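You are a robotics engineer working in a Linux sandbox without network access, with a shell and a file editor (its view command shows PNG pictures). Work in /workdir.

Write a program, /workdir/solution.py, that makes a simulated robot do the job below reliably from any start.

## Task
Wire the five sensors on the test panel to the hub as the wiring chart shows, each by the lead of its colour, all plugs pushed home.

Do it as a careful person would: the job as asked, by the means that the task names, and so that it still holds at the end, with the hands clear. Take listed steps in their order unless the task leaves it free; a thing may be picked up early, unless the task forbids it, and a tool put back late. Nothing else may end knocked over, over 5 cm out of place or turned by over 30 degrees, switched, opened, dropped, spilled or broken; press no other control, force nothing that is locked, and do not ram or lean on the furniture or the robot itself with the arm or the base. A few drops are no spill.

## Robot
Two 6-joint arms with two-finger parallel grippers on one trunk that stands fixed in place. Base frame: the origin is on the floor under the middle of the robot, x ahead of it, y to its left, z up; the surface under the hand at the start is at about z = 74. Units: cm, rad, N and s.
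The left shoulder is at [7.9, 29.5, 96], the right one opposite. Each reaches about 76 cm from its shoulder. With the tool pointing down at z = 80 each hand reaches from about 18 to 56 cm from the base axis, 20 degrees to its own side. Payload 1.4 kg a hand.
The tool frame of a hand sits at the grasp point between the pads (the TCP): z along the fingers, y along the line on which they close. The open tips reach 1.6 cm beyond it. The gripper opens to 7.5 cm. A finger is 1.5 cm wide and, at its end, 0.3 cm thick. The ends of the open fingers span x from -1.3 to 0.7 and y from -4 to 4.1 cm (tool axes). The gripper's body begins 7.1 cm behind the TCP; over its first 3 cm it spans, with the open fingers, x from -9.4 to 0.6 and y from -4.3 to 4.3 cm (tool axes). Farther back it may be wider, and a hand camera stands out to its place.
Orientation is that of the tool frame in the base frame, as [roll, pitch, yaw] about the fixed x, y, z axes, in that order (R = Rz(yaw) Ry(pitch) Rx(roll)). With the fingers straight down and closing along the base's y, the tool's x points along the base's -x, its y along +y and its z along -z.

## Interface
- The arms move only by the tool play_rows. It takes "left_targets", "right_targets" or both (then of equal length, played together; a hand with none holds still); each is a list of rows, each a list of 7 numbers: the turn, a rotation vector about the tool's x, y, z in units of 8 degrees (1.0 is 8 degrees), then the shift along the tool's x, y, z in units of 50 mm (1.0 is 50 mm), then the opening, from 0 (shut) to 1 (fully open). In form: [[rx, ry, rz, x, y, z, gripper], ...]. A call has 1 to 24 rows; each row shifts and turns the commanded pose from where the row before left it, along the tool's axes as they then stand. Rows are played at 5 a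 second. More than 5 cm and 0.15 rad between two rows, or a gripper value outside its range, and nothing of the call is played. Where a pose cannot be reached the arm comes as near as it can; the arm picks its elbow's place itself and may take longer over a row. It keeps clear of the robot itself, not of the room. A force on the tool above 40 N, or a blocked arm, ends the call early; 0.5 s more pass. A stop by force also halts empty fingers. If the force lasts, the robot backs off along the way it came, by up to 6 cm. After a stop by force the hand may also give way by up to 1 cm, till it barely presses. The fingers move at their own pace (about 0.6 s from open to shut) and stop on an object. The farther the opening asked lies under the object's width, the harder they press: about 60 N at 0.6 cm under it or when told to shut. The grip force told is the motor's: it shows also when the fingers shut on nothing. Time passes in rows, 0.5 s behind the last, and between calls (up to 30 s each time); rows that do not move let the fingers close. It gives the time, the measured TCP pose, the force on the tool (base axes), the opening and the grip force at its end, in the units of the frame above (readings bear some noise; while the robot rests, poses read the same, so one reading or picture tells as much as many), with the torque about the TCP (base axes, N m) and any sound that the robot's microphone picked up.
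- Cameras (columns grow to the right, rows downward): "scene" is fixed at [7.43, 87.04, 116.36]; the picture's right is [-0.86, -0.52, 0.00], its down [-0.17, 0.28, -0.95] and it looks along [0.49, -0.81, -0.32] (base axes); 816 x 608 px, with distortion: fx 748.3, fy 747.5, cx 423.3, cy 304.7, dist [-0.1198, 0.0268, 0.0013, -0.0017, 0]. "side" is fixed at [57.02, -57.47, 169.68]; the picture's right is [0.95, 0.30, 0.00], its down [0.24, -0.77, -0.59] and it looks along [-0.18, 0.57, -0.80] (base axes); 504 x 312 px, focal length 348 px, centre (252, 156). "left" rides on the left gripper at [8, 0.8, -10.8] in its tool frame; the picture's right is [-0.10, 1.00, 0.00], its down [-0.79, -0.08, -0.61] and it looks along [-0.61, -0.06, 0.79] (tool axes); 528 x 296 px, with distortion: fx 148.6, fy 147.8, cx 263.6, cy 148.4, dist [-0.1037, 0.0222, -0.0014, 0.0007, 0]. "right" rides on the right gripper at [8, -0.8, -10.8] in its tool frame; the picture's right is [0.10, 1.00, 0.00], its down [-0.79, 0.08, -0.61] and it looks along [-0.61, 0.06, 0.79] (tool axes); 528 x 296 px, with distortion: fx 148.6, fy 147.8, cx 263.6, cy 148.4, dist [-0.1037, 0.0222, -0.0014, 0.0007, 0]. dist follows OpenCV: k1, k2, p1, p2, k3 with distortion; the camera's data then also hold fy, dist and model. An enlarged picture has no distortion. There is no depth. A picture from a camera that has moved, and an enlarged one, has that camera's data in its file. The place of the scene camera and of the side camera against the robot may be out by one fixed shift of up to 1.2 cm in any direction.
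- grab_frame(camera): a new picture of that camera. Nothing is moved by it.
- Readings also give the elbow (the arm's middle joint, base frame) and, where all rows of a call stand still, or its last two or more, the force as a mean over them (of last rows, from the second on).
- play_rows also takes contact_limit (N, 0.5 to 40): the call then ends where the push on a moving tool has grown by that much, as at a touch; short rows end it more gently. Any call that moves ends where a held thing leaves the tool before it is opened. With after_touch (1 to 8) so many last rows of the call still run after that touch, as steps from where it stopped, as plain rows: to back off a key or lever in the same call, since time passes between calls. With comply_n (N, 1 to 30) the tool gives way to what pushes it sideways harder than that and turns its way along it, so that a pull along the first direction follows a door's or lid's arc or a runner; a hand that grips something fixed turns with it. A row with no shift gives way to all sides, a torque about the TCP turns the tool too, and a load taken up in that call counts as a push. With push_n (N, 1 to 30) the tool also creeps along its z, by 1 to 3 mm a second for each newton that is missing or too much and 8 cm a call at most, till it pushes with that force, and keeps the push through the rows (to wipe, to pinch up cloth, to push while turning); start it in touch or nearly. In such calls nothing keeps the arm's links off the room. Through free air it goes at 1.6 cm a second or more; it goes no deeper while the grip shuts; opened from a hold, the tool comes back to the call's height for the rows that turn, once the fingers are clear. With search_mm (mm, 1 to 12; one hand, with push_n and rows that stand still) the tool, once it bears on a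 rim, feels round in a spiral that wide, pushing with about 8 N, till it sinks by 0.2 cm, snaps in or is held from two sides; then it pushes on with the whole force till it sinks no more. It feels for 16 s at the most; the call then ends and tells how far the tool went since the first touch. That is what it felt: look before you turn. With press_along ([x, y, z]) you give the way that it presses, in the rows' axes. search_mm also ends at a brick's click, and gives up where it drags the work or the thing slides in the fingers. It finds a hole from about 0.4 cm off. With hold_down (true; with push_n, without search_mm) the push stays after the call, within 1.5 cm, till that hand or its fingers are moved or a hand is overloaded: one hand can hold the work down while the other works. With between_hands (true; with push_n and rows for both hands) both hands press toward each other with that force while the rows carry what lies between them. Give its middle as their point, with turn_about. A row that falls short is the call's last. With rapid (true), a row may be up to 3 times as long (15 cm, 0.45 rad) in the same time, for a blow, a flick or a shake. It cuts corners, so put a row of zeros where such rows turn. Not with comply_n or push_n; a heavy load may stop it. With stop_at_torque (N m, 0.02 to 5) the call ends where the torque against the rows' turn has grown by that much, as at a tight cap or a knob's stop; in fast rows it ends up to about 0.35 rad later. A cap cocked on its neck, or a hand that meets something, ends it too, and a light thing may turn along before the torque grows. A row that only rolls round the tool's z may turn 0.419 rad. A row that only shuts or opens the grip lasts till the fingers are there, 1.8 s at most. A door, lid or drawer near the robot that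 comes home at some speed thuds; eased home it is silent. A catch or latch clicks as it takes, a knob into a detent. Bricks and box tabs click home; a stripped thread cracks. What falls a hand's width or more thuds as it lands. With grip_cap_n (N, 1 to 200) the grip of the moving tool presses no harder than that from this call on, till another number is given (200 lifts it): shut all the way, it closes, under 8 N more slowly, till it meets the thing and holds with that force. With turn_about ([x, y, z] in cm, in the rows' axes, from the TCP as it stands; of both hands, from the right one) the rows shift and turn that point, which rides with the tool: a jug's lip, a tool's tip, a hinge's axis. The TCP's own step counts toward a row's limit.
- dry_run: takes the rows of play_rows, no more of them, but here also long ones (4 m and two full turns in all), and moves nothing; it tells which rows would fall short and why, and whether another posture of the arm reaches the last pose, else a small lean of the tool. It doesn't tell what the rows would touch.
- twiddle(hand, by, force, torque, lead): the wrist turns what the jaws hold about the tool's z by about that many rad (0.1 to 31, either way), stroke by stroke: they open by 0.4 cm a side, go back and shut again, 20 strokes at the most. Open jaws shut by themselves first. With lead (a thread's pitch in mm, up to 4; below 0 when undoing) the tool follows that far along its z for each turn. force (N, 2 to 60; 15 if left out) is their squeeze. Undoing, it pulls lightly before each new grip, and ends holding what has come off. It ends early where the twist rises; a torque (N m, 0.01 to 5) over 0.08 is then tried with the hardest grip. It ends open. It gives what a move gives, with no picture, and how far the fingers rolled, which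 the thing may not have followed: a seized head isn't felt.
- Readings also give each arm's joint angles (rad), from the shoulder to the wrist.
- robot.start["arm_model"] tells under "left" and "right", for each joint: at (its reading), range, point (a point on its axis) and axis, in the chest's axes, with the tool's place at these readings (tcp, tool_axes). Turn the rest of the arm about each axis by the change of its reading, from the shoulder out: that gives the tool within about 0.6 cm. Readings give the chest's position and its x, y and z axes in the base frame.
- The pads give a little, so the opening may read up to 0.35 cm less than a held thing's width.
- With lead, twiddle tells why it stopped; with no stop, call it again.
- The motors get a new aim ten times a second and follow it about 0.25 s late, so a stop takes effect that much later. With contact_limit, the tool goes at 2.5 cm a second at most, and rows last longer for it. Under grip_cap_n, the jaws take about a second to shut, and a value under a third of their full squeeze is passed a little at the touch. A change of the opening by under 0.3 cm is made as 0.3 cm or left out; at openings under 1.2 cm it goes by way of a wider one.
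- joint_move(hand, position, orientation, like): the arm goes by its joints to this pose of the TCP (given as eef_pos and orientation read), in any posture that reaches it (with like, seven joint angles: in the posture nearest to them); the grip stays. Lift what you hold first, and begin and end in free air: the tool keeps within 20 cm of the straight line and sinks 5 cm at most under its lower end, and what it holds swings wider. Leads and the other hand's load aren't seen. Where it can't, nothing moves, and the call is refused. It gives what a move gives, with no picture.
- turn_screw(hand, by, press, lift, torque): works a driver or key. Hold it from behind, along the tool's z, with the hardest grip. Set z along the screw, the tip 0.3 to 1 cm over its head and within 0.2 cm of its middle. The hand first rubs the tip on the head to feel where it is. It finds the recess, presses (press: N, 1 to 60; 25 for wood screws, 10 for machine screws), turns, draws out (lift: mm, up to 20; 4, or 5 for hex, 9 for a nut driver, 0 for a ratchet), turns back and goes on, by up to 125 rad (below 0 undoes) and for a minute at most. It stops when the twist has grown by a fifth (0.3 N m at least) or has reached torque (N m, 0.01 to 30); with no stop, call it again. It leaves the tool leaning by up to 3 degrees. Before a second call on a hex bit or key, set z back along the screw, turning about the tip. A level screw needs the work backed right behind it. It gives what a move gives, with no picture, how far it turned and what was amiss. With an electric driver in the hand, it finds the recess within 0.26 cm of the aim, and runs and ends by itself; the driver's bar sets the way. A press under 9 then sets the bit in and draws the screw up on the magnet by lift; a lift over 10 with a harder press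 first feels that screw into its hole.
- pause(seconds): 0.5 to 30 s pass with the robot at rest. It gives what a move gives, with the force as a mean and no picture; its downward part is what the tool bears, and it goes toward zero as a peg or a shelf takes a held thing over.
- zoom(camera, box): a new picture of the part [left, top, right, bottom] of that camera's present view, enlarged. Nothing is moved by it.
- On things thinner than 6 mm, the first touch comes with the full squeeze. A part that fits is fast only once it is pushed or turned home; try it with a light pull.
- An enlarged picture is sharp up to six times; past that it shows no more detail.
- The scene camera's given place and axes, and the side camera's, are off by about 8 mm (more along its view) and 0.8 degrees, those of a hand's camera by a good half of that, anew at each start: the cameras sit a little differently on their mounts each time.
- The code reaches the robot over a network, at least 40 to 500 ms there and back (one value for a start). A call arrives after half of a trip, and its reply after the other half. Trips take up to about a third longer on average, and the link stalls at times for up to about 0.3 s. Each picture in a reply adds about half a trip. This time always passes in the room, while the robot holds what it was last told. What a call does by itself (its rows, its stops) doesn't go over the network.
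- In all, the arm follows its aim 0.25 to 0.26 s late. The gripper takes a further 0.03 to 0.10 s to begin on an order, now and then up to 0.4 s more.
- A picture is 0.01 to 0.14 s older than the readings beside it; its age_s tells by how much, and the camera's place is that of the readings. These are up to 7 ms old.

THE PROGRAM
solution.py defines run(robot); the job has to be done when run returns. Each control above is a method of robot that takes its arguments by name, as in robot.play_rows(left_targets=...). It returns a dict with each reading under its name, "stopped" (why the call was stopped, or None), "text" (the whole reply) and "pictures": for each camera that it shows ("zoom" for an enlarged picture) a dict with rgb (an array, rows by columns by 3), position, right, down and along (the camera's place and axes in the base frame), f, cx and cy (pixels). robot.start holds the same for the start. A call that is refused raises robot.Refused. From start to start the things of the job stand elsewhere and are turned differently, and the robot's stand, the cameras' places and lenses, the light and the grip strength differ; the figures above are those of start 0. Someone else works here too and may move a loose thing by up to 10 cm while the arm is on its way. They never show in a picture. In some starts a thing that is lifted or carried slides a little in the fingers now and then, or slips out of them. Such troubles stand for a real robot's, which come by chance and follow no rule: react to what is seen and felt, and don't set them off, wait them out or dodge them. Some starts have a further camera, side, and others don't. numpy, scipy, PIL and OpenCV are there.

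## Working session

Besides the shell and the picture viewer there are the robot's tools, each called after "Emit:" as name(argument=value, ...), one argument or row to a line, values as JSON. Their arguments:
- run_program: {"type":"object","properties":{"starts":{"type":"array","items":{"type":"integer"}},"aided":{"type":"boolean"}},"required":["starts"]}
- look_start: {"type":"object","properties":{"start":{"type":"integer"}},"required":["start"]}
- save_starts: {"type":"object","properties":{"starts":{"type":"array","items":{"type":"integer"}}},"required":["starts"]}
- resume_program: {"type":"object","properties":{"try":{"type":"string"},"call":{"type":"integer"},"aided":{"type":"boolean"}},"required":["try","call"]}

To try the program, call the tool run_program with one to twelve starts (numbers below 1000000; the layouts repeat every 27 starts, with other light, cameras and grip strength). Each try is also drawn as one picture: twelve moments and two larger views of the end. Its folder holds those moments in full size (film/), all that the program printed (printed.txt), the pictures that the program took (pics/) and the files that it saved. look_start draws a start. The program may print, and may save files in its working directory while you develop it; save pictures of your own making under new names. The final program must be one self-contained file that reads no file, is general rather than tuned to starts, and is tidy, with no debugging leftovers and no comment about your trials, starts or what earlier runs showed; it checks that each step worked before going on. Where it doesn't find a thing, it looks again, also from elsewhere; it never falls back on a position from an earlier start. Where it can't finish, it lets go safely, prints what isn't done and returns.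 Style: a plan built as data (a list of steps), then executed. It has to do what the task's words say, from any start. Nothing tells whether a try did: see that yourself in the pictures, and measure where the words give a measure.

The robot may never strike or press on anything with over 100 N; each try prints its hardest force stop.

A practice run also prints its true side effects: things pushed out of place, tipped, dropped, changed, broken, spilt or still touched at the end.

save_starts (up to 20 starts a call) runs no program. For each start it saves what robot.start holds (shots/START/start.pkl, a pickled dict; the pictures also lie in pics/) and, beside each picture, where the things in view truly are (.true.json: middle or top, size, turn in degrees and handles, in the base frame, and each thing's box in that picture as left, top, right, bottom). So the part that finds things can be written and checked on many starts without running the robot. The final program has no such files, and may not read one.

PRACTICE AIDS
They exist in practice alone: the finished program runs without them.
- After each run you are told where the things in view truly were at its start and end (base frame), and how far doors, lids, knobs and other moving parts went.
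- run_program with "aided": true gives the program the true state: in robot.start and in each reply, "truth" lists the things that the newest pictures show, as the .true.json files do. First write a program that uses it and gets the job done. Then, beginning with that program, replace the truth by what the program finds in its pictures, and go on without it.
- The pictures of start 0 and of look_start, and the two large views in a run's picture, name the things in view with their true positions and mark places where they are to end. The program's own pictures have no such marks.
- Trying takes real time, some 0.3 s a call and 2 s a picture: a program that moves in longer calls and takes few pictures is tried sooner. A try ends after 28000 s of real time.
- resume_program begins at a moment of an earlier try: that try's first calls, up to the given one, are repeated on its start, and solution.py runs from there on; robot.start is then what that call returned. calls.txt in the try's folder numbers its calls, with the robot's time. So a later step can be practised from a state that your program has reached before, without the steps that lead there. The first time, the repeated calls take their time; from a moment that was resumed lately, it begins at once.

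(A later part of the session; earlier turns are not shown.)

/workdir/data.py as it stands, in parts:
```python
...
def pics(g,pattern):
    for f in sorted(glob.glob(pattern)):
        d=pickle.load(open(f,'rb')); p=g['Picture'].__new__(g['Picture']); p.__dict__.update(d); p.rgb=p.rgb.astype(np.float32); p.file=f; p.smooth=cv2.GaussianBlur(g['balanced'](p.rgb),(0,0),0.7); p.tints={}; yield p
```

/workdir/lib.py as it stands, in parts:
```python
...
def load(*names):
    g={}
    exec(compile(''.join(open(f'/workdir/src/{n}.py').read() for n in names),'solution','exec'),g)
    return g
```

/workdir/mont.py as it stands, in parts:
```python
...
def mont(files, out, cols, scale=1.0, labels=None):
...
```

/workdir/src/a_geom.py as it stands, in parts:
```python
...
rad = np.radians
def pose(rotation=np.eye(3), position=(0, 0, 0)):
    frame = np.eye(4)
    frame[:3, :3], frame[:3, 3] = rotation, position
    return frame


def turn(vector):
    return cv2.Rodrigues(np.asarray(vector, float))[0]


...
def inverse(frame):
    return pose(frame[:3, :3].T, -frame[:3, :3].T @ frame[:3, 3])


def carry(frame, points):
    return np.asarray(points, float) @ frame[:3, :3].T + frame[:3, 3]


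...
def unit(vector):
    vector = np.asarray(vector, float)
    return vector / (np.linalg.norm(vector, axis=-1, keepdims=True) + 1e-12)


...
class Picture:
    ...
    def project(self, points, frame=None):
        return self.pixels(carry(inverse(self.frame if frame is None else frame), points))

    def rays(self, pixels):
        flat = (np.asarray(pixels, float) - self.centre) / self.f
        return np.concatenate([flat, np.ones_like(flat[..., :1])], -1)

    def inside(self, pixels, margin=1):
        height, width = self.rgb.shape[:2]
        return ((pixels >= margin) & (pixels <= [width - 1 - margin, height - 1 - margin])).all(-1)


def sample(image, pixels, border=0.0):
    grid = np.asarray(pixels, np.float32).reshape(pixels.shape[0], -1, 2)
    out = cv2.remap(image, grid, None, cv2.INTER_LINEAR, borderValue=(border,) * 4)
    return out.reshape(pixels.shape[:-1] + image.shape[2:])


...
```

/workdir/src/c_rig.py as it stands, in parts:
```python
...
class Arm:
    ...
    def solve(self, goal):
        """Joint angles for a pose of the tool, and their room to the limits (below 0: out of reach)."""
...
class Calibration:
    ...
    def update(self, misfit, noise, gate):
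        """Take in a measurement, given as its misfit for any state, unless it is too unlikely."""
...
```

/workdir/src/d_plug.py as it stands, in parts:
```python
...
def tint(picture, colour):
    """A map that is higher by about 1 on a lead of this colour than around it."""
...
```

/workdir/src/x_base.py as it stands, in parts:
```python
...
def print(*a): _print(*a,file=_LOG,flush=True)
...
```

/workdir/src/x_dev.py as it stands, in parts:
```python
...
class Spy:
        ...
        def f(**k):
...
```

```bash
cd /workdir; cat src/x_dev.py src/x_aided.py src/x_exp4.py; cat lib.py data.py t_find.py mont.py; nproc
```

```text
import pickle, time
np.set_printoptions(precision=2, suppress=True, linewidth=170)
_LOG = open('out.txt', 'w')
_T0 = time.time()
def log(*a):
    print(*a, file=_LOG, flush=True)
class Spy:
    def __init__(s, robot):
        s.r = robot; s.start = robot.start; s.Refused = robot.Refused; s.n = 0; s.truth = robot.start.get('truth'); s.t = 0
    def __getattr__(s, name):
        def f(**k):
            r = getattr(s.r, name)(**k); s.n += 1
            if r.get('truth'): s.truth = r['truth']
            if 'time_s' in r:
                s.t = r['time_s']
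                h = 'left' if 'left_targets' in k or k.get('hand') == 'left' else 'right'
                opts = {a: (np.round(b, 2).tolist()) for a, b in k.items() if not a.endswith('targets') and a != 'hand'}
                known = ('time_s', 'left_', 'right_', 'chest', 'left joints', 'right joints')
                extra = [l for l in r['text'].split('\n') if not l.startswith(known)]
                log(f"  [{s.n} t={s.t} {name} {h[0]} n={len(k.get(h + '_targets', []))} {opts or ''}] {r[h + '_eef_pos']} F={r.get(h + '_mean force', r[h + '_contact_force'])} gap={r[h + '_opening']} {r['stopped'] or ''} {extra or ''}")
            return r
        return f
def snap(rig, name, P, half=10, cams=('scene',)):
    for cam in cams:
        c = rig.robot.start['pictures'][cam]
        d = np.array(P) - c['position']; z = d @ c['along']
        u = c['cx'] + c['f'] * (d @ c['right']) / z; v = c['cy'] + c['f'] * (d @ c['down']) / z
        w = half * c['f'] / z; H, W = c['rgb'].shape[:2]
        r = rig.robot.zoom(camera=cam, box=[int(b) for b in (max(0, u - w), max(0, v - w * H / W), min(W, u + w), min(H, v + w * H / W))])
        cv2.imwrite(f'{name}_{cam}.png', r['pictures']['zoom']['rgb'][..., ::-1])
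def keep(picture, name, **more):
    d = {k: v for k, v in picture.__dict__.items() if k not in ('smooth', 'tints')}; d['rgb'] = d['rgb'].astype(np.uint8); d.update(more)
    pickle.dump(d, open(name + '.pkl', 'wb')); cv2.imwrite(name + '.png', d['rgb'][..., ::-1])
def true_plugs(rig, colour):
    return [t for t in rig.robot.truth if t['name'] == colour + ' plug']
def calibrate(rig):
    for side, s in SIDES.items():
        rig.move(side, pose(tool_axes(0, rad(-10)), [34, 34 * s, 90]))
        log('tips', rig.find_fingertips(side), (rig.arms[side].camera - rig.arms[side].mount)[:3, 3])
    for side, s in SIDES.items():
        for k, (p, yaw, tilt) in enumerate([([36, 10 * s, 92], -20 * s, 45), ([39, 0, 85], 0, 45), ([41, 20 * s, 84], -35 * s, 38), ([40, 12 * s, 84], 10 * s, 38)]):
            p = np.array(p, float)
            if k: p[:2] += rig.panel[:2, 3] - [52, 0]
            rig.move(side, pose(tool_axes(rad(yaw), rad(tilt)), p), opening=1.5)
            pic = rig.look(side, rig.panel[:3, 3], 2)
            log('sight', rig.sight_panel(pic, wide=k == 0), rig.calibration.mean[:4], np.degrees(rig.calibration.mean[rig.calibration.FIRST[side]:][:6]))
        rig.move(side, pose(tool_axes(0, 0), [28, 40 * s, 96]))

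TILT=rad(38)
def plug_pose(p,yaw): return pose(turn([0,0,yaw]),p)
def hold(tilt=TILT):
    R=tool_axes(0,tilt); return pose(R,-R@FINGERTIP+[-0.1,0,-0.62])
def yaw_of(T): return np.arctan2(T[1,0],T[0,0])
N=[0]
def save(rig,pic,tag,**more):
    N[0]+=1; keep(pic,f'p{N[0]:03d}_{tag}',truth=rig.robot.truth,table=rig.table,panel=rig.panel,hand=rig.hand(pic.side),gap=rig.gap(pic.side),cam=rig.arms[pic.side].camera,**more)
def truth_plugs(rig,colour):
    lead=[t for t in rig.robot.truth if t['name']==colour+' lead']; out=[]
    for t in true_plugs(rig,colour):
        c=np.array(t['centre'],float); a=rad(t['yaw']+90)
        if lead:
            cs=np.array(lead[0]['corners'])
            if np.linalg.norm(cs-(c+3*heading(a)),axis=1).min()<np.linalg.norm(cs-(c-3*heading(a)),axis=1).min(): a+=np.pi
        out.append(plug_pose(c-0.9*heading(a),wrap(a)))
    return out
def park(rig,side):
    H=rig.hand(side); P=pose(tool_axes(0,0),[28,42*SIDES[side],96])
    if np.linalg.norm(H[:3,3]-P[:3,3])>4: rig.move(side,shifted(H,[0,0,max(0,90-H[2,3])]),P,step=4.5)
def survey(rig,side,p,tag):
    park(rig,'left' if side=='right' else 'right')
    sh=rig.arms[side].points[0]; radial=np.arctan2(p[1]-sh[1],p[0]-sh[0])
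    for yaw,tilt in ((0,0),(radial/2,0),(radial/2,10),(radial,10),(radial,20)):
        R=tool_axes(yaw,rad(tilt)); cam=np.array([p[0],p[1],rig.table+28])-heading(yaw)*28*np.tan(rad(15+tilt))
        G=pose(R,cam-R@rig.arms[side].camera[:3,3])
        if rig.reaches(side,G): break
    H=rig.hand(side)
    rig.move(side,shifted(H,[0,0,max(0,86-H[2,3])]),G,step=4)
    pic=rig.look(side,[p[0],p[1],rig.table],2.2); save(rig,pic,tag)
def loose(rig,colour):
    return [P for P in truth_plugs(rig,colour) if P[2,3]<rig.table+2.6 or carry(inverse(rig.panel),P[:3,3])[0]<-4]
def pick(rig,side,P,colour):
    G=P@hold()
    rig.move(side,shifted(G,[0,0,7]),opening=3.2,step=4); save(rig,rig.look(side,P[:3,3],3),'pre_'+colour,plug=P)
    rig.move(side,shifted(G,[0,0,2.5])); save(rig,rig.look(side,P[:3,3],4),'near_'+colour,plug=P)
    Q=min(truth_plugs(rig,colour),key=lambda Q:np.linalg.norm(Q[:3,3]-P[:3,3]))
    if np.linalg.norm(Q[:3,3]-P[:3,3])>0.5: log('MOVED',P[:3,3],Q[:3,3]); return False
    rig.move(side,shifted(G,[0,0,-0.8]),step=.4,contact_limit=5); log('tip z',carry(rig.hand(side),FINGERTIP),rig.table)
    save(rig,rig.look(side,P[:3,3],4),'down_'+colour,plug=P)
    gap=rig.grip(side,0,3); save(rig,rig.look(side,P[:3,3],4),'shut_'+colour,plug=P)
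    rig.move(side,shifted(G,[0,0,6.5])); held(rig,side,colour,'up')
    return 1.2<rig.gap(side)<1.6
def held(rig,side,colour,tag,zoom=4):
    X=rig.hand(side)@inverse(hold()); pic=rig.look(side,X[:3,3],zoom); save(rig,pic,tag+'_'+colour,plug=X)
    ts=true_plugs(rig,colour)
    if ts:
        t=min(ts,key=lambda t:np.linalg.norm(t['centre']-X[:3,3])); log('   held',tag,carry(inverse(X),t['centre'])-[0.9,0,0],'yaw',t['yaw']+90-np.degrees(yaw_of(X)),'tilt',t['tilt'],'gap',rig.gap(side))
    return pic
def seat(rig,sock,out=0,up=0): return rig.panel@pose(position=[-2.2-out,SOCKETS[sock],up])
def front(rig,side):
    X=rig.hand(side)@inverse(hold()); x=carry(inverse(rig.panel),X[:3,3])
    if x[0]>-5 and abs(x[1]+2.5)>22: return [shifted(rig.hand(side),[-x[0]-8,0,0])]
    return []
def insert(rig,side,sock,colour):
    rig.move(side,*front(rig,side),seat(rig,sock,4.5,3.5)@hold(),seat(rig,sock,4,0)@hold())
    for out in (2.8,1.7,None):
        pic=held(rig,side,colour,'app',2.5); ok=rig.sight_panel(pic)
        log('   sight',ok,'err',carry(inverse(seat(rig,sock)),carry(rig.hand(side)@inverse(hold()),[3.15,0,0]))-[3.15,0,0])
        if out: rig.move(side,seat(rig,sock,out)@hold())
    held(rig,side,colour,'mouth')
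    rig.move(side,seat(rig,sock,0)@hold(),step=.5); held(rig,side,colour,'in')
    log('   in',carry(inverse(seat(rig,sock)),carry(rig.hand(side)@inverse(hold()),[3.15,0,0]))-[3.15,0,0])
    rig.press(side,seat(rig,sock)[:3,3],rig.panel[:3,0],[6,12,18,24,24,24,24,24,18,12,6,0,0]); snapped='snap' in rig.reply['text']
    log('   pushed',snapped,carry(inverse(seat(rig,sock)),carry(rig.hand(side)@inverse(hold()),[3.15,0,0]))-[3.15,0,0])
    held(rig,side,colour,'home')
    rig.grip(side,2.4); rig.move(side,shifted(rig.hand(side),[-.5,0,6])); save(rig,rig.look(side,seat(rig,sock)[:3,3],4),'left_'+colour,plug=seat(rig,sock))
    log('RESULT',colour,sock,snapped,[carry(inverse(seat(rig,sock)),t['centre'])-[.9,0,0] for t in true_plugs(rig,colour)])
    return snapped
def place(rig,side,Q):
    G=Q@hold()
    rig.move(side,*front(rig,side),shifted(G,[0,0,6.5]),shifted(G,[0,0,2]))
    rig.move(side,shifted(G,[0,0,-.8]),step=.4,contact_limit=5); rig.grip(side,3.2); rig.move(side,shifted(G,[0,0,8]))
def rel(rig,colour): return [(carry(inverse(rig.panel),P[:3,3]).round(1).tolist(),round(np.degrees(yaw_of(P)))) for P in truth_plugs(rig,colour)]
def run(robot):
    rig=Rig(Spy(robot)); calibrate(rig)
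    for side,s in SIDES.items():
        park(rig,'left' if side=='right' else 'right')
        G=pose(tool_axes(rad(-15*s),rad(52)),carry(rig.panel,[-7,-2.5+7*s,21])); log('chart reach',rig.reaches(side,G))
        rig.move(side,G,opening=7.5); save(rig,rig.look(side,carry(rig.panel,[15,-2.5,7]),1.6),'chart'); 
    for side,y in (('left',32),('left',8),('right',-12),('right',-32)):
        survey(rig,side,carry(rig.panel,[-6,y,0]),'survey'); save(rig,rig.look(side,carry(rig.panel,[-6,y,-4]),1),'wide')
    for colour,y0 in (('yellow',-3),('orange',-31)):
        p=carry(rig.panel,[-8,y0,0]); side='left' if colour=='yellow' else 'right'
        survey(rig,side,p,'survey_'+colour); rig.look(side,p,1)
        Ps=loose(rig,colour); log('==',colour,rel(rig,colour))
        if not Ps: continue
        P=max(Ps,key=lambda P:P[1,3]); P[2,3]=rig.table+.75
        if not rig.reaches(side,P@hold()): log('UNREACHABLE'); continue
        if not pick(rig,side,P,colour): rig.grip(side,3.2); log('missed'); continue
        X=plug_pose([min(P[0,3],48),P[1,3],rig.table+20],0)
        rig.move(side,X@hold()); held(rig,side,colour,'high'); snap(rig,colour+'_high',X[:3,3]-[3,0,8],22); log('high',rel(rig,colour))
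        for k in range(3):
            rig.move(side,shifted(X,[-5,8*(-1)**k,2])@hold()); held(rig,side,colour,'wave')
        if colour=='yellow':
            Q=plug_pose([40,48,rig.table+.75],0); rig.move(side,shifted(Q,[0,0,19])@hold()); held(rig,side,colour,'over')
            place(rig,side,Q); survey(rig,side,Q[:3,3],'placed'); log('placed at',carry(inverse(rig.panel),Q[:3,3]),rel(rig,colour))
        else:
            Q=seat(rig,'2',4,0); rig.move(side,shifted(Q,[0,0,16])@hold()); held(rig,side,colour,'over')
            insert(rig,side,'2',colour); survey(rig,side,Q[:3,3],'placed'); log('inserted at 3.8',rel(rig,colour))
import sys
def load(*names):
    g={}
    exec(compile(''.join(open(f'/workdir/src/{n}.py').read() for n in names),'solution','exec'),g)
    return g
import glob,pickle,numpy as np,cv2,re
def pics(g,pattern):
    for f in sorted(glob.glob(pattern)):
        d=pickle.load(open(f,'rb')); p=g['Picture'].__new__(g['Picture']); p.__dict__.update(d); p.rgb=p.rgb.astype(np.float32); p.file=f; p.smooth=cv2.GaussianBlur(g['balanced'](p.rgb),(0,0),0.7); p.tints={}; yield p
from lib import load
g=load('a_geom','b_panel','c_rig','d_plug'); globals().update(g)
from data import *
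import time,collections,sys
def through(frame,low,high,eye,points):
    e,p=carry(inverse(frame),eye),carry(inverse(frame),points)
    with np.errstate(all='ignore'): a,b=(np.array(low)-e)/(p-e),(np.array(high)-e)/(p-e)
    n,f=np.minimum(a,b).max(-1),np.maximum(a,b).min(-1)
    return (n<f)&(n<1)&(f>0)
crops=[]; res=collections.defaultdict(list); t0=time.time(); n=0
for p in list(pics(g,'runs/01[34]_start*/p*survey*.pkl'))[::2]:
    eye=p.frame[:3,3]
    def vis(P):
        e,q=carry(inverse(p.hand),eye),carry(inverse(p.hand),P); h=e+(q-e)*((0.6-e[0])/np.minimum(q[:,0]-e[0],-1e-3))[:,None]
        fing=(h[:,2]<1.8)&(abs(h[:,1])<p.gap/2+.6+.4*(1.5-h[:,2]))
        return ~fing&~through(p.panel,[-.2,-25.5,-1.9],[40,20.5,5.5],eye,P)&(P[:,0]>23)
    n+=1
    for c in COLOURS:
        F=find_plugs(p,c,p.table+.75,vis); T=[t for t in p.truth if t['name']==c+' plug']
        used=set()
        for t in T:
            if t['centre'][2]>75.2: continue
            C=np.array(t['centre']); C[2]=p.table+.75
            if not(p.inside(p.project(C),40) and vis(C[None])[0]): continue
            d=[np.linalg.norm(carry(P,[.9,0,0])-C) for s,P in F]
            if d and min(d)<2.2:
                k=int(np.argmin(d)); res[c,'hit'].append((F[k][0],p.file,(np.degrees(yaw_of(F[k][1]))-t['yaw'])%180-90))
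            else: res[c,'miss'].append((0,p.file,C))
        for s,P in F:
            ok=False
            for t in T:
                C=np.array(t['centre']); C=eye+(C-eye)*(p.table+.75-eye[2])/(C[2]-eye[2]); ok|=np.linalg.norm(carry(P,[.9,0,0])-C)<2.5
            if not ok: crop=p.project(P[:3,3]).astype(int); im=cv2.copyMakeBorder(p.rgb[...,::-1].astype(np.uint8),60,60,60,60,0); q=p.project(carry(P,[3.15,0,0])).astype(int); cv2.line(im,tuple(crop+60),tuple(q+60),(0,0,255)); crops.append((s,c,im[crop[1]:crop[1]+120,crop[0]:crop[0]+120])); res[c,'false'].append((s,p.file,carry(inverse(p.panel),P[:3,3]).round(1),p.project(P[:3,3]).round()))
print((time.time()-t0)/n,n)
for c in COLOURS:
    h=res[c,'hit']; print(c,len(h),'score',np.percentile([x[0] for x in h],[0,5,25,50]).round(2),'yaw err',np.percentile([abs(x[2]) for x in h],[50,95,100]).round(1),'miss',len(res[c,'miss']),'false',len(res[c,'false']))
    for x in sorted(h,key=lambda x:x[0])[:2]+res[c,'miss'][:3]: print('    ',round(float(x[0]),2),x[1][5:],*x[2:])

from mont import mont
sel=[]
for c in COLOURS: sel+=sorted([x for x in crops if x[1]==c],key=lambda x:-x[0])[:(26 if c=='black' else 8)]
mont([x[2] for x in sel],'tmp/a.png',12,1.0,['%.2f %s'%(x[0],x[1][:3]) for x in sel])
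import sys, cv2, numpy as np
def mont(files, out, cols, scale=1.0, labels=None):
    ims=[cv2.imread(f) if isinstance(f,str) else f for f in files]
    ims=[cv2.resize(i,None,fx=scale,fy=scale,interpolation=cv2.INTER_AREA if scale<1 else cv2.INTER_CUBIC) for i in ims]
    h=max(i.shape[0] for i in ims); w=max(i.shape[1] for i in ims)
    rows=(len(ims)+cols-1)//cols
    M=np.zeros((rows*h,cols*w,3),np.uint8)
    for k,i in enumerate(ims):
        r,c=divmod(k,cols); M[r*h:r*h+i.shape[0],c*w:c*w+i.shape[1]]=i
        lab=labels[k] if labels else (files[k][-22:] if isinstance(files[k],str) else str(k))
        cv2.putText(M,str(lab),(c*w+3,r*h+14),cv2.FONT_HERSHEY_SIMPLEX,0.45,(0,0,255),1)
    cv2.imwrite(out,M)
if __name__=='__main__':
    mont(sys.argv[4:],sys.argv[1],int(sys.argv[2]),float(sys.argv[3]))
2
```

View /workdir/start0/pics/000_scene.png

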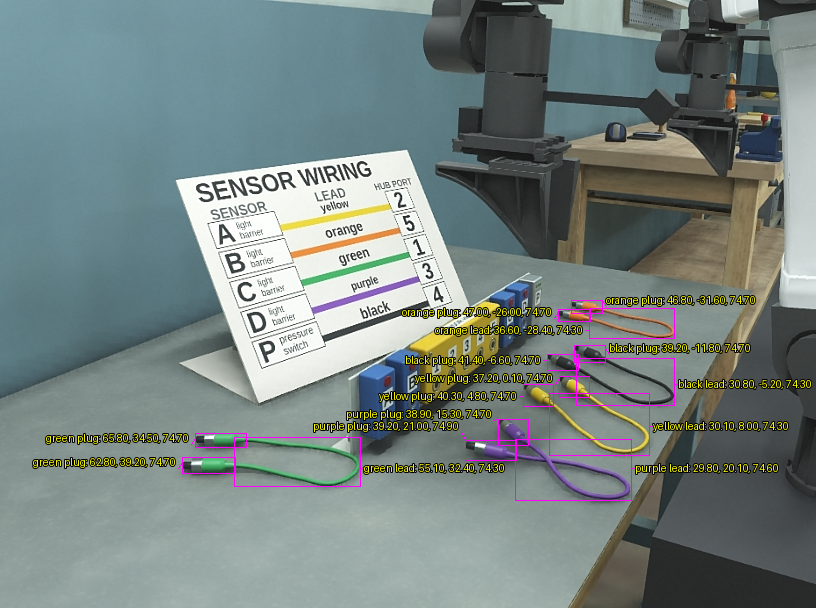

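```bash
cd /workdir; ls runs/013_start1/*.png | head -30; python3 - <<'E'
import glob
from mont import mont
fs=sorted(glob.glob('runs/013_start1/p*.png'))
print(len(fs))
sel=[f for f in fs if 'green' in f][:12]
mont(sel,'tmp/a.png',3,0.8,[f.split('/')[-1] for f in sel])
E
```

```text
runs/013_start1/film.png
runs/013_start1/p001_survey_black.png
runs/013_start1/p002_pre_black.png
runs/013_start1/p003_near_black.png
runs/013_start1/p004_down_black.png
runs/013_start1/p005_shut_black.png
runs/013_start1/p006_up_black.png
runs/013_start1/p007_app_black.png
runs/013_start1/p008_app_black.png
runs/013_start1/p009_app_black.png
runs/013_start1/p010_mouth_black.png
runs/013_start1/p011_in_black.png
runs/013_start1/p012_home_black.png
runs/013_start1/p013_left_black.png
runs/013_start1/p014_survey_black.png
runs/013_start1/p015_pre_black.png
runs/013_start1/p016_near_black.png
runs/013_start1/p017_down_black.png
runs/013_start1/p018_shut_black.png
runs/013_start1/p019_up_black.png
runs/013_start1/p020_app_black.png
runs/013_start1/p021_app_black.png
runs/013_start1/p022_app_black.png
runs/013_start1/p023_mouth_black.png
runs/013_start1/p024_in_black.png
runs/013_start1/p025_home_black.png
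runs/013_start1/p026_left_black.png
runs/013_start1/p027_survey_yellow.png
runs/013_start1/p028_pre_yellow.png
runs/013_start1/p029_near_yellow.png
161
```

View /workdir/tmp/a.png

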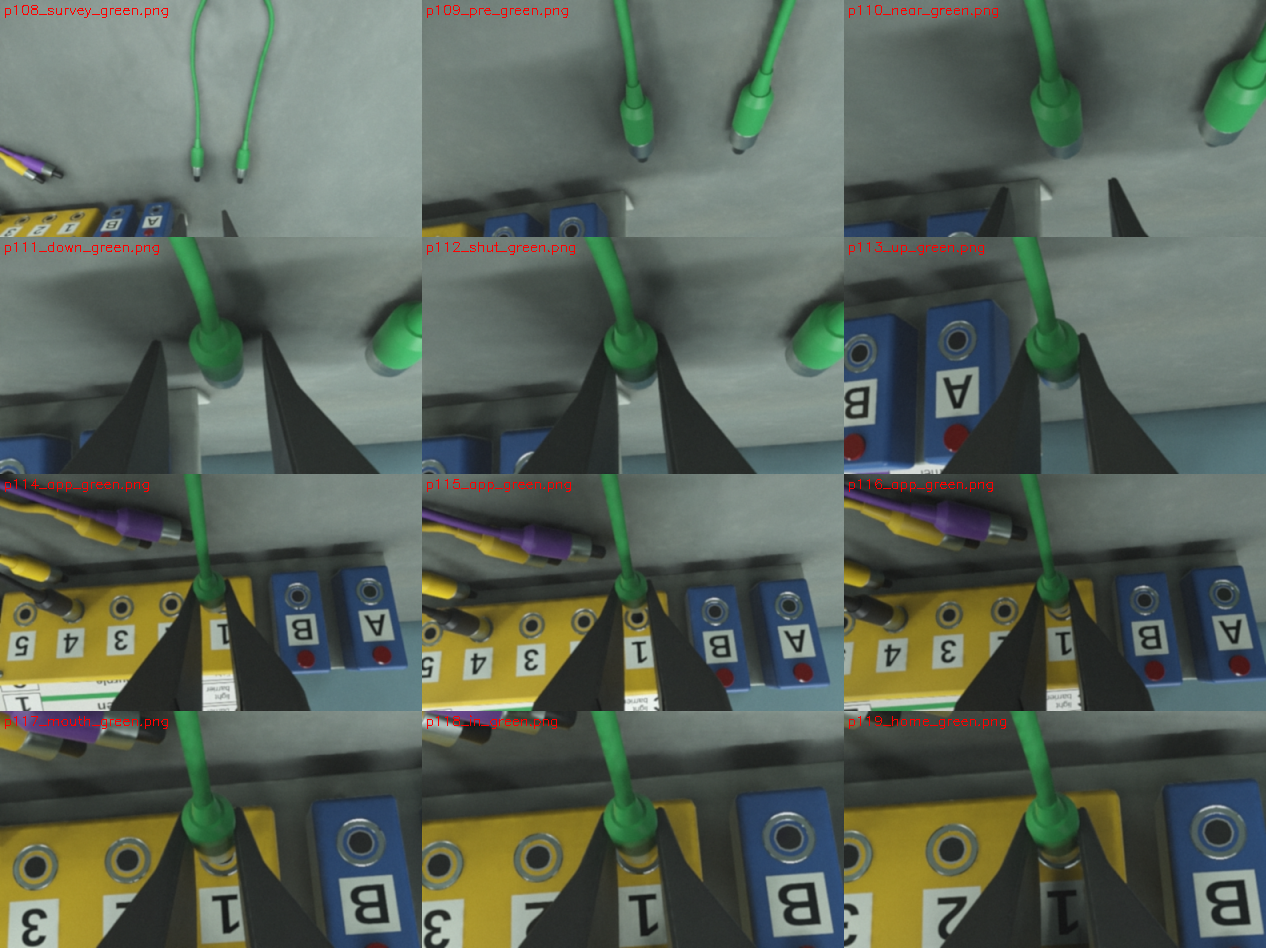

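```bash
cd /workdir; sed -n '/== green/,/RESULT/p' runs/013_start1/out.txt | head -42 | cut -c1-230; grep -h "RESULT" runs/013_start1/out.txt | cut -c1-150 | head -4; python3 - <<'E'
import pickle
d=pickle.load(open('shots/0/start.pkl','rb'))
m=d['arm_model']['left']; print(m['range'])
print(d.keys())
E
cat shots/0/pics/*scene.true.json | python3 -c "
import json,sys
d=json.load(sys.stdin)
for t in (d if isinstance(d,list) else d['things']): print({k:v for k,v in t.items() if k in ('name','centre','size','yaw','tilt','top')})" | grep -v "plug\|lead"
```

```text
== green 1 0
  [274 t=287.3 play_rows r n=10 ] [28.1, -42.08, 96.51] F=[-0.6, -0.6, -0.2] gap=2.38  ['stops so far: 2']
  [275 t=289.7 play_rows l n=9 ] [41.69, 22.42, 91.71] F=[0.0, 0.9, 0.2] gap=2.38  ['stops so far: 2']
plug [-4.5  23.6  -3.25] -8.00000000000001
  [278 t=291.8 play_rows l n=6 ] [43.67, 20.96, 82.68] F=[1.3, -0.1, -1.3] gap=3.19  ['stops so far: 2']
  [280 t=293.1 play_rows l n=3 ] [43.8, 20.93, 78.52] F=[-0.4, 0.0, 0.0] gap=3.19  ['stops so far: 2']
  [282 t=295.9 play_rows l n=11 {'contact_limit': 5}] [43.7, 20.99, 75.71] F=[0.7, -0.7, 1.1] gap=3.17 stopped in row 10 (left hand): the force on the tool changed by as much as was asked; the commanded pose now lies on the row's 
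tip z [43.64 21.26 73.71] 73.58790589721681
  [284 t=297.5 play_rows l n=3 ] [43.68, 20.98, 75.7] F=[0.25, 0.13, 0.15] gap=1.39  ['stops so far: 2']
  [286 t=299.0 play_rows l n=4 ] [43.44, 21.07, 81.78] F=[-1.6, 0.6, -0.3] gap=1.39  ['stops so far: 2']
   held up [-0.06 -0.22  0.52] yaw -1.0229277650194533 tilt 89 gap 1.39
  [288 t=302.0 play_rows l n=11 ] [42.37, 4.49, 79.91] F=[-0.5, 0.3, 0.0] gap=1.39  ['stops so far: 2']
   held app [-0.11 -0.31  0.48] yaw -1.2814429415708464 tilt 91 gap 1.39
   sight True err [-3.55 -0.33  0.91]
  [290 t=303.3 play_rows l n=2 ] [42.93, 4.99, 78.72] F=[-0.3, 0.8, 0.2] gap=1.39  ['stops so far: 2']
   held app [-0.05 -0.26  0.43] yaw -0.7536783687691545 tilt 90 gap 1.39
   sight True err [-3.03  0.2  -0.31]
  [292 t=304.6 play_rows l n=2 ] [44.31, 4.8, 79.15] F=[-1.5, 0.6, 0.9] gap=1.39  ['stops so far: 2']
   held app [-0.09 -0.25  0.41] yaw -0.3339582023919534 tilt 90 gap 1.39
   sight True err [-1.65 -0.02  0.12]
   held mouth [-0.11 -0.26  0.39] yaw -0.3989911837994582 tilt 90 gap 1.39
  [295 t=306.5 play_rows l n=5 ] [45.65, 4.91, 79.03] F=[-2.7, 0.4, 1.9] gap=1.39  ['stops so far: 2']
   held in [-0.12 -0.26  0.48] yaw -0.43531364880368445 tilt 90 gap 1.39
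   in [-0.34  0.08 -0.09]
  [297 t=311.5 play_rows l n=21 ] [46.49, 4.69, 78.98] F=[0.8, 0.7, -0.9] gap=1.39  ['heard: snap', 'stops so far: 2']
   pushed True [ 0.5  -0.15 -0.08]
   held home [ 0.04 -0.04  0.52] yaw -0.5760849864285966 tilt 91 gap 1.39
  [299 t=312.9 play_rows l n=2 ] [46.24, 4.76, 78.92] F=[-0.01, 0.31, -0.85] gap=2.38  ['stops so far: 2']
  [300 t=314.3 play_rows l n=4 ] [45.44, 4.96, 84.62] F=[-1.6, 1.3, -0.7] gap=2.38  ['stops so far: 2']
RESULT green 1 True [array([-5.15, 14.95, -2.89]), array([ 0.54, -0.19,  0.41])]
== green C 0
  [302 t=316.6 play_rows l n=8 ] [45.98, 25.59, 92.03] F=[-1.0, -0.4, 0.5] gap=2.38  ['stops so far: 2']
plug [-7.08 21.91 -3.25] 45.999999999999986
  [305 t=319.2 play_rows l n=8 ] [28.89, 42.04, 96.27] F=[1.6, 0.1, 0.9] gap=2.38  ['stops so far: 2']
  [306 t=323.4 play_rows r n=18 ] [41.14, 19.43, 83.58] F=[-1.2, -1.7, -0.4] gap=3.19  ['stops so far: 2']
  [308 t=324.9 play_rows r n=3 ] [41.25, 19.53, 78.83] F=[0.2, 0.4, -0.5] gap=3.19  ['stops so far: 2']
  [310 t=327.5 play_rows r n=10 {'contact_limit': 5}] [41.25, 19.46, 76.39] F=[-0.7, -0.3, 0.9] gap=3.19 stopped in row 9 (right hand): the force on the tool changed by as much as was asked; the commanded pose now lies on the row'
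tip z [41.1  19.37 73.94] 73.59289863334126
  [312 t=329.0 play_rows r n=3 ] [41.26, 19.46, 76.44] F=[-0.18, -0.25, 0.02] gap=1.39  ['stops so far: 2']
  [314 t=330.6 play_rows r n=4 ] [41.14, 19.2, 81.96] F=[1.1, 2.3, -0.4] gap=1.39  ['stops so far: 2']
   held up [-0.03 -0.55  0.11] yaw -1.1317244121013346 tilt 89 gap 1.39
  [316 t=334.4 play_rows r n=15 ] [42.78, -14.82, 79.43] F=[-0.3, 1.3, 1.1] gap=1.39  ['stops so far: 2']
RESULT black P True [array([-9.58, 13.22, -3.06]), array([ 0.29, -0.11,  0.24])]
RESULT black 4 True [array([ 0.33, -0.12,  0.25]), array([  0.27, -19.32,   0.25])]
RESULT yellow 2 True [array([ 0.33, -0.15,  0.26]), array([-0.89, -9.64, -2.94])]
RESULT purple 3 False [array([-1.13,  9.33, -2.93]), array([-3.58,  1.34, -2.93])]
[[-2.58309, 3.01942], [-1.53589, 2.05949], [0.0, 0.0], [0.03491, 3.05433], [-1.53589, 1.53589], [0.03491, 3.10669], [-2.05949, 2.05949]]
dict_keys(['stopped', 'text', 'time_s', 'left_eef_pos', 'left_orientation', 'left_contact_force', 'left_wrist_torque', 'left_opening', 'left_gripper_force', 'left_joint angles', 'left_elbow', 'right_eef_pos', 'right_orientation', 'right_contact_force', 'right_wrist_torque', 'right_opening', 'right_gripper_force', 'right_joint angles', 'right_elbow', 'chest position', 'chest axes', 'pictures', 'arm_model'])
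```

```bash
cd /workdir; python3 - <<'E'
import glob
from mont import mont
fs=sorted(glob.glob('runs/013_start*/p*_pre_black.png'))[:3]+sorted(glob.glob('runs/013_start*/p*_up_black.png'))[:3]+sorted(glob.glob('runs/013_start*/p*_mouth_black.png'))[1:4]+sorted(glob.glob('runs/013_start*/p*_left_*.png'))[0:30:11]
mont(fs,'tmp/a.png',3,0.8,[f[9:] for f in fs])
E
```

```text
(no output)
```

View /workdir/tmp/a.png

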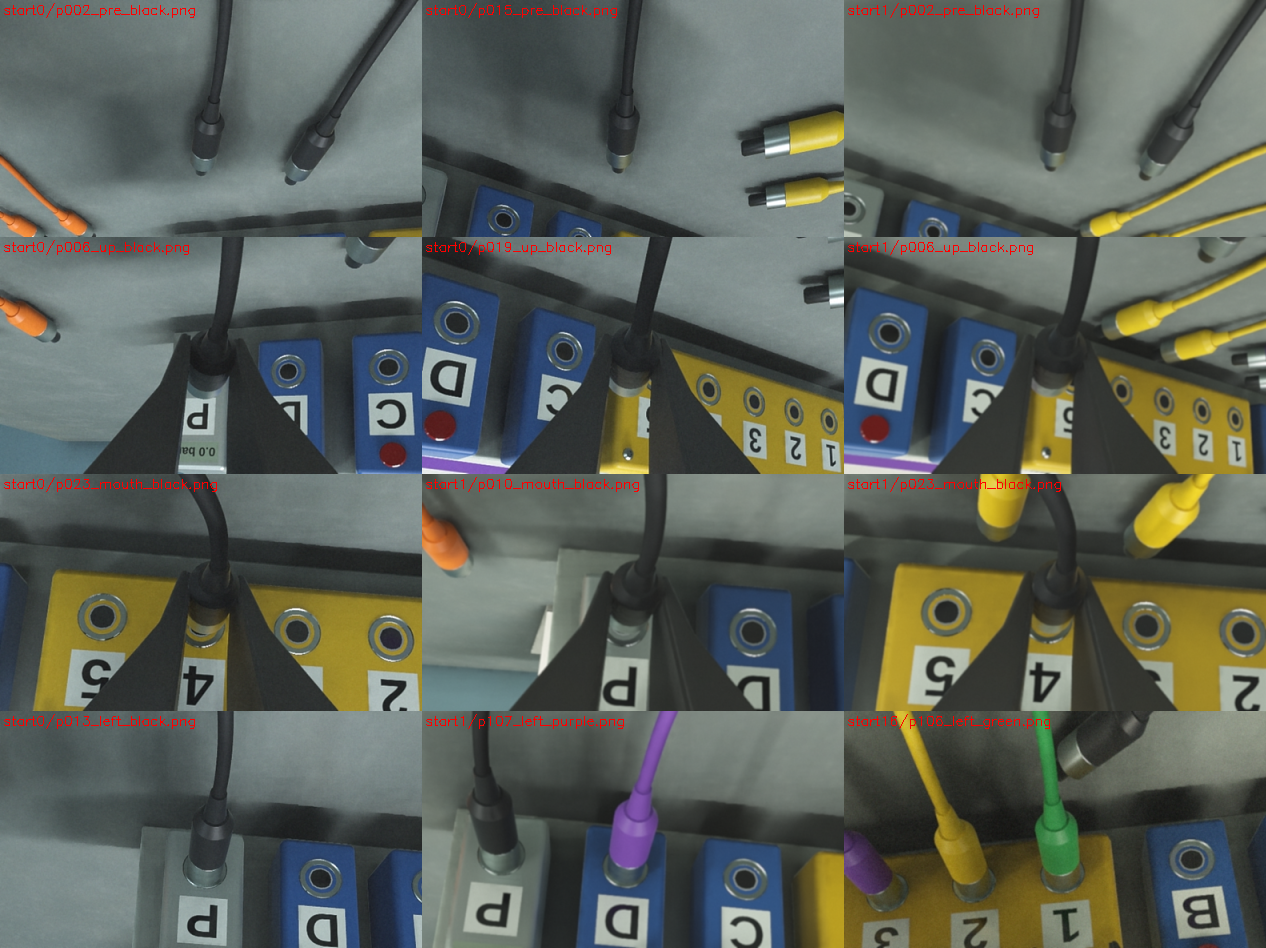

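```bash
cd /workdir; python3 - <<'E'
import glob,pickle
from mont import mont
fs=sorted(glob.glob('runs/014_start*/p00[12]_chart.png'))
mont(fs[::4]+fs[3:4],'tmp/a.png',3,0.8,[f[9:] for f in fs[::4]+fs[3:4]])
d=pickle.load(open(fs[0][:-3]+'pkl','rb'))
print([t for t in d['truth'] if 'plug' not in t['name'] and 'lead' not in t['name']])
E
```

```text
[{'name': 'wiring chart', 'centre': [71.1, -3.3, 87.3], 'size': [42.0, 19.3, 26.5], 'yaw': -81.0, 'tilt': 0, 'foot_top_z': [74.0, 100.5]}]
```

View /workdir/tmp/a.png

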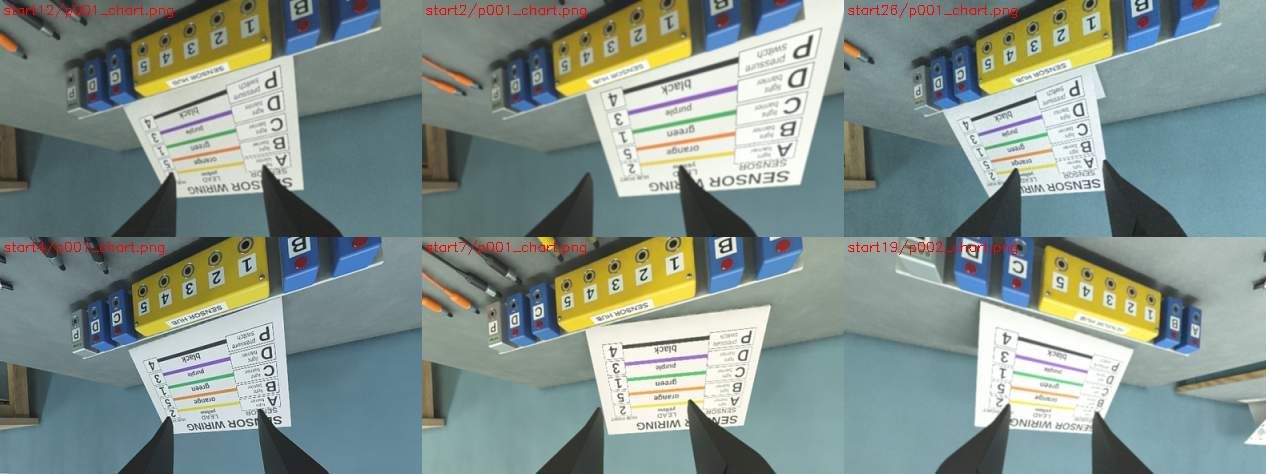

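```bash
cd /workdir; cat > src/e_chart.py <<'E'


# The chart's frame: origin in the middle of its third bar, x to the right, y down the sheet.
BAR_LENGTH, ROW_PITCH, SENSOR_COLUMN, PORT_COLUMN, GLYPH_HEIGHT = 18.0, 4.0, -17.0, 12.0, 2.4


def find_bar(picture, colour):
    """The two ends of the straight bar of this colour that is printed on white, or None."""
    light = picture.smooth.min(2) / np.percentile(picture.smooth.min(2), 98)
    if colour == "black":
        ink = ndimage.binary_opening(picture.smooth.max(2) < 0.5 * np.percentile(picture.smooth.min(2), 98), np.ones((2, 2)))
    else:
        ink = tint(picture, colour) > 0.4
    best, longest = None, 30
    for outline in cv2.findContours(ink.astype(np.uint8), cv2.RETR_LIST, cv2.CHAIN_APPROX_NONE)[0]:
        middle, size, angle = cv2.minAreaRect(outline)
        along, across = turn([0, 0, rad(angle + 90 * (size[1] > size[0]))])[:2, :2].T
        ends = middle + np.outer([-0.5, 0.5], along * (max(size) + 1))
        if max(size) > max(longest, 7 * min(size)) and picture.inside(ends, 4).all():
            line = np.linspace(*ends, 25)
            beside = sample(light, np.array([line + k * across * (min(size) / 2 + 2.5) for k in (-1, 1)]))
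            if np.median(beside, 1).min() > 0.62:
                best, longest = ends, max(size)
    return best
E
cat > t_chart.py <<'E'
from lib import load
g=load('a_geom','b_panel','c_rig','d_plug','e_chart'); globals().update(g)
from data import *
np.set_printoptions(precision=2,suppress=True,linewidth=150)
P=list(pics(g,'runs/014_start*/p00[12]_chart.pkl'))
for a,b in zip(P[::2],P[1::2]):
    E=[]
    for p in (a,b):
        e=[find_bar(p,c) for c in ('yellow','orange','green','purple','black')]
        E.append([None if x is None else x[np.argsort(x[:,0])] for x in e])
    print(a.file[5:17],[[x is not None for x in e].count(True) for e in E],end=' ')
    pts=np.full((5,2,3),np.nan)
    for k in range(5):
        if E[0][k] is None or E[1][k] is None: continue
        for j in range(2):
            A=np.zeros((3,3));B=np.zeros(3)
            for p,e in zip((a,b),E):
                d=unit(p.frame[:3,:3]@p.rays(e[k][j])); M=np.eye(3)-np.outer(d,d); A+=M;B+=M@p.frame[:3,3]
            pts[k,j]=np.linalg.solve(A,B)
    t=[t for t in a.truth if 'chart' in t['name']][0]
    C=pose(turn([0,0,rad(t['yaw']+90)]),t['centre']); q=carry(inverse(C),pts)
    print('len',np.nanmedian(np.linalg.norm(pts[:,0]-pts[:,1],axis=1)).round(2),'step',np.nanmedian(np.diff(q,axis=0).reshape(-1,3),0),'mid',q[2].mean(0))
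E
python3 t_chart.py
```

```text
014_start12/ [5, 5] len 21.17 step [-2.1   0.08 -3.5 ] mid [-2.49 -2.98 -1.65]
014_start19/ [5, 3] len 20.97 step [-2.95 -0.02 -3.57] mid [nan nan nan]
014_start2/p [5, 5] len 21.07 step [-2.08 -0.09 -3.5 ] mid [-2.   -0.88 -1.82]
014_start22/ [5, 5] len 20.95 step [-2.03  0.03 -3.53] mid [-2.26 -1.92 -1.55]
014_start26/ [5, 5] len 20.94 step [-2.11  0.04 -3.45] mid [-2.26 -1.94 -1.6 ]
014_start30/ [5, 5] len 21.45 step [-1.85  0.05 -3.54] mid [ 8.76  0.6  -4.85]
014_start4/p [5, 5] len 21.47 step [-2.04 -0.04 -3.57] mid [-2.04 -0.42 -1.72]
014_start5/p [5, 5] len 21.08 step [-2.02 -0.02 -3.5 ] mid [-1.79 -1.23 -1.49]
014_start7/p [5, 5] len 21.28 step [-1.89  0.17 -3.6 ] mid [17.78  2.72 -7.53]
014_start9/p [5, 5] len 20.74 step [-2.22 -0.02 -3.48] mid [-2.32 -1.86 -1.32]
```

```bash
cd /workdir; python3 - <<'E'
s=open('src/e_chart.py').read()
s=s.replace("BAR_LENGTH, ROW_PITCH, SENSOR_COLUMN, PORT_COLUMN, GLYPH_HEIGHT = 18.0, 4.0, -17.0, 12.0, 2.4","BAR_LENGTH, ROW_PITCH, SENSOR_COLUMN, PORT_COLUMN = 21.0, 4.07, -17.0, 12.0")
s+='''

def find_chart(picture):
    """The chart's pose and its colours from top to bottom, or None."""
    bars = {colour: find_bar(picture, colour) for colour in COLOURS}
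    if any(ends is None for ends in bars.values()):
        return None
    rays = {colour: unit(picture.rays(ends) @ picture.frame[:3, :3].T) for colour, ends in bars.items()}
    colours = sorted(COLOURS, key=lambda colour: -rays[colour][:, 2].sum())
    seen = np.concatenate([bars[colour][::1 if np.cross(*rays[colour])[2] < 0 else -1] for colour in colours])
    model = np.array([[side * BAR_LENGTH / 2, row * ROW_PITCH, 0] for row in range(-2, 3) for side in (-1, 1)])
    _, spin, place = cv2.solvePnP(model, picture.rays(seen)[:, :2].copy(), np.eye(3), None, flags=cv2.SOLVEPNP_SQPNP)
    chart = picture.frame @ pose(turn(spin), place.ravel())
    return (chart, colours) if abs(picture.project(carry(chart, model)) - seen).max() < 4 else None
'''
open('src/e_chart.py','w').write(s)
E
cat > t_chart.py <<'E'
from lib import load
g=load('a_geom','b_panel','c_rig','d_plug','e_chart'); globals().update(g)
from data import *
from mont import mont
np.set_printoptions(precision=2,suppress=True,linewidth=150)
ims=[]
for p in pics(g,'runs/014_start*/p00[12]_chart.pkl'):
    r=find_chart(p)
    if r is None: print(p.file,None); continue
    C,cols=r; t=[t for t in p.truth if 'chart' in t['name']][0]
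    T=pose(turn([0,0,rad(t['yaw']+90)]),t['centre']); print(p.file[9:22],(inverse(T)@C)[:3,3],np.degrees(np.arctan2(C[0,0],-C[1,0])).round(1),t['yaw']+90,np.degrees(np.arcsin(C[2,2])).round(),''.join(c[0] for c in cols))
    u,v=np.meshgrid(np.arange(-30,25,.1),np.arange(-20,15,.1))
    ims.append(sample(p.rgb,p.project(carry(C,np.dstack([u,v,0*u])))))
m=np.median(ims,0).astype(np.uint8)[...,::-1].copy()
for x in range(0,550,50): cv2.line(m,(x,0),(x,8),(0,0,255)); cv2.putText(m,str(x//10-30),(x,20),0,.4,(0,0,255))
for y in range(0,350,50): cv2.line(m,(0,y),(8,y),(0,0,255)); cv2.putText(m,str(y//10-20),(10,y+4),0,.4,(0,0,255))
cv2.imwrite('tmp/a.png',m)
E
python3 t_chart.py
```

```text
start12/p001_ [-2.81 -2.77 -1.55] 9.1 9.0 -30.0 yogpb
start12/p002_ [-2.9  -2.81 -1.54] 7.8 9.0 -30.0 yogpb
runs/014_start19/p001_chart.pkl None
runs/014_start19/p002_chart.pkl None
start2/p001_c [-2.32 -0.87 -1.73] 0.0 -1.0 -31.0 yogpb
start2/p002_c [-2.47 -1.07 -1.63] -0.3 -1.0 -30.0 yogpb
start22/p001_ [-2.15 -1.84 -1.35] -17.9 -18.0 -30.0 yogpb
start22/p002_ [-2.66 -2.04 -1.61] -18.2 -18.0 -30.0 yogpb
runs/014_start26/p001_chart.pkl None
start26/p002_ [-2.15 -1.87 -1.65] 5.5 6.0 -30.0 yogpb
runs/014_start30/p001_chart.pkl None
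runs/014_start30/p002_chart.pkl None
start4/p001_c [-2.6  -0.07 -1.44] 4.6 3.0 -31.0 yogpb
start4/p002_c [-2.95 -0.42 -1.51] 4.8 3.0 -31.0 yogpb
runs/014_start5/p001_chart.pkl None
start5/p002_c [-1.73 -1.29 -1.43] 14.2 13.0 -31.0 yogpb
runs/014_start7/p001_chart.pkl None
runs/014_start7/p002_chart.pkl None
start9/p001_c [-1.98 -1.95 -1.38] -4.0 -5.0 -28.0 yogpb
start9/p002_c [-2.08 -1.71 -1.39] -5.3 -5.0 -31.0 yogpb
```

View /workdir/tmp/a.png

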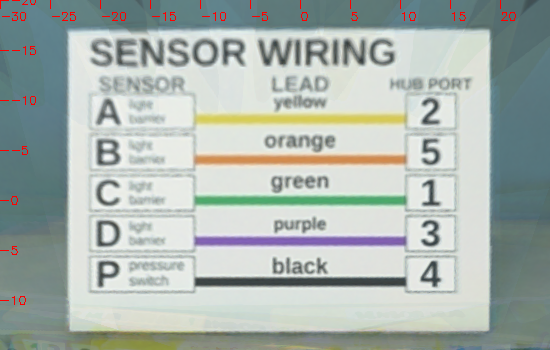

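```bash
cd /workdir; python3 - <<'E'
from lib import load
g=load('a_geom','b_panel','c_rig','d_plug','e_chart'); globals().update(g)
from data import *
from mont import mont
ims=[];lab=[]
for p in pics(g,'runs/014_start*/p00[12]_chart.pkl'):
    if find_chart(p) is None:
        im=p.rgb[...,::-1].astype(np.uint8).copy()
        for c in COLOURS:
            e=find_bar(p,c)
            if e is not None:
                for q in e: cv2.circle(im,tuple(q.round().astype(int)),2,(0,0,255),-1)
        ims.append(im[50:,120:440]); lab.append(p.file[9:22])
mont(ims,'tmp/a.png',4,1.0,lab)
E
```

```text
(no output)
```

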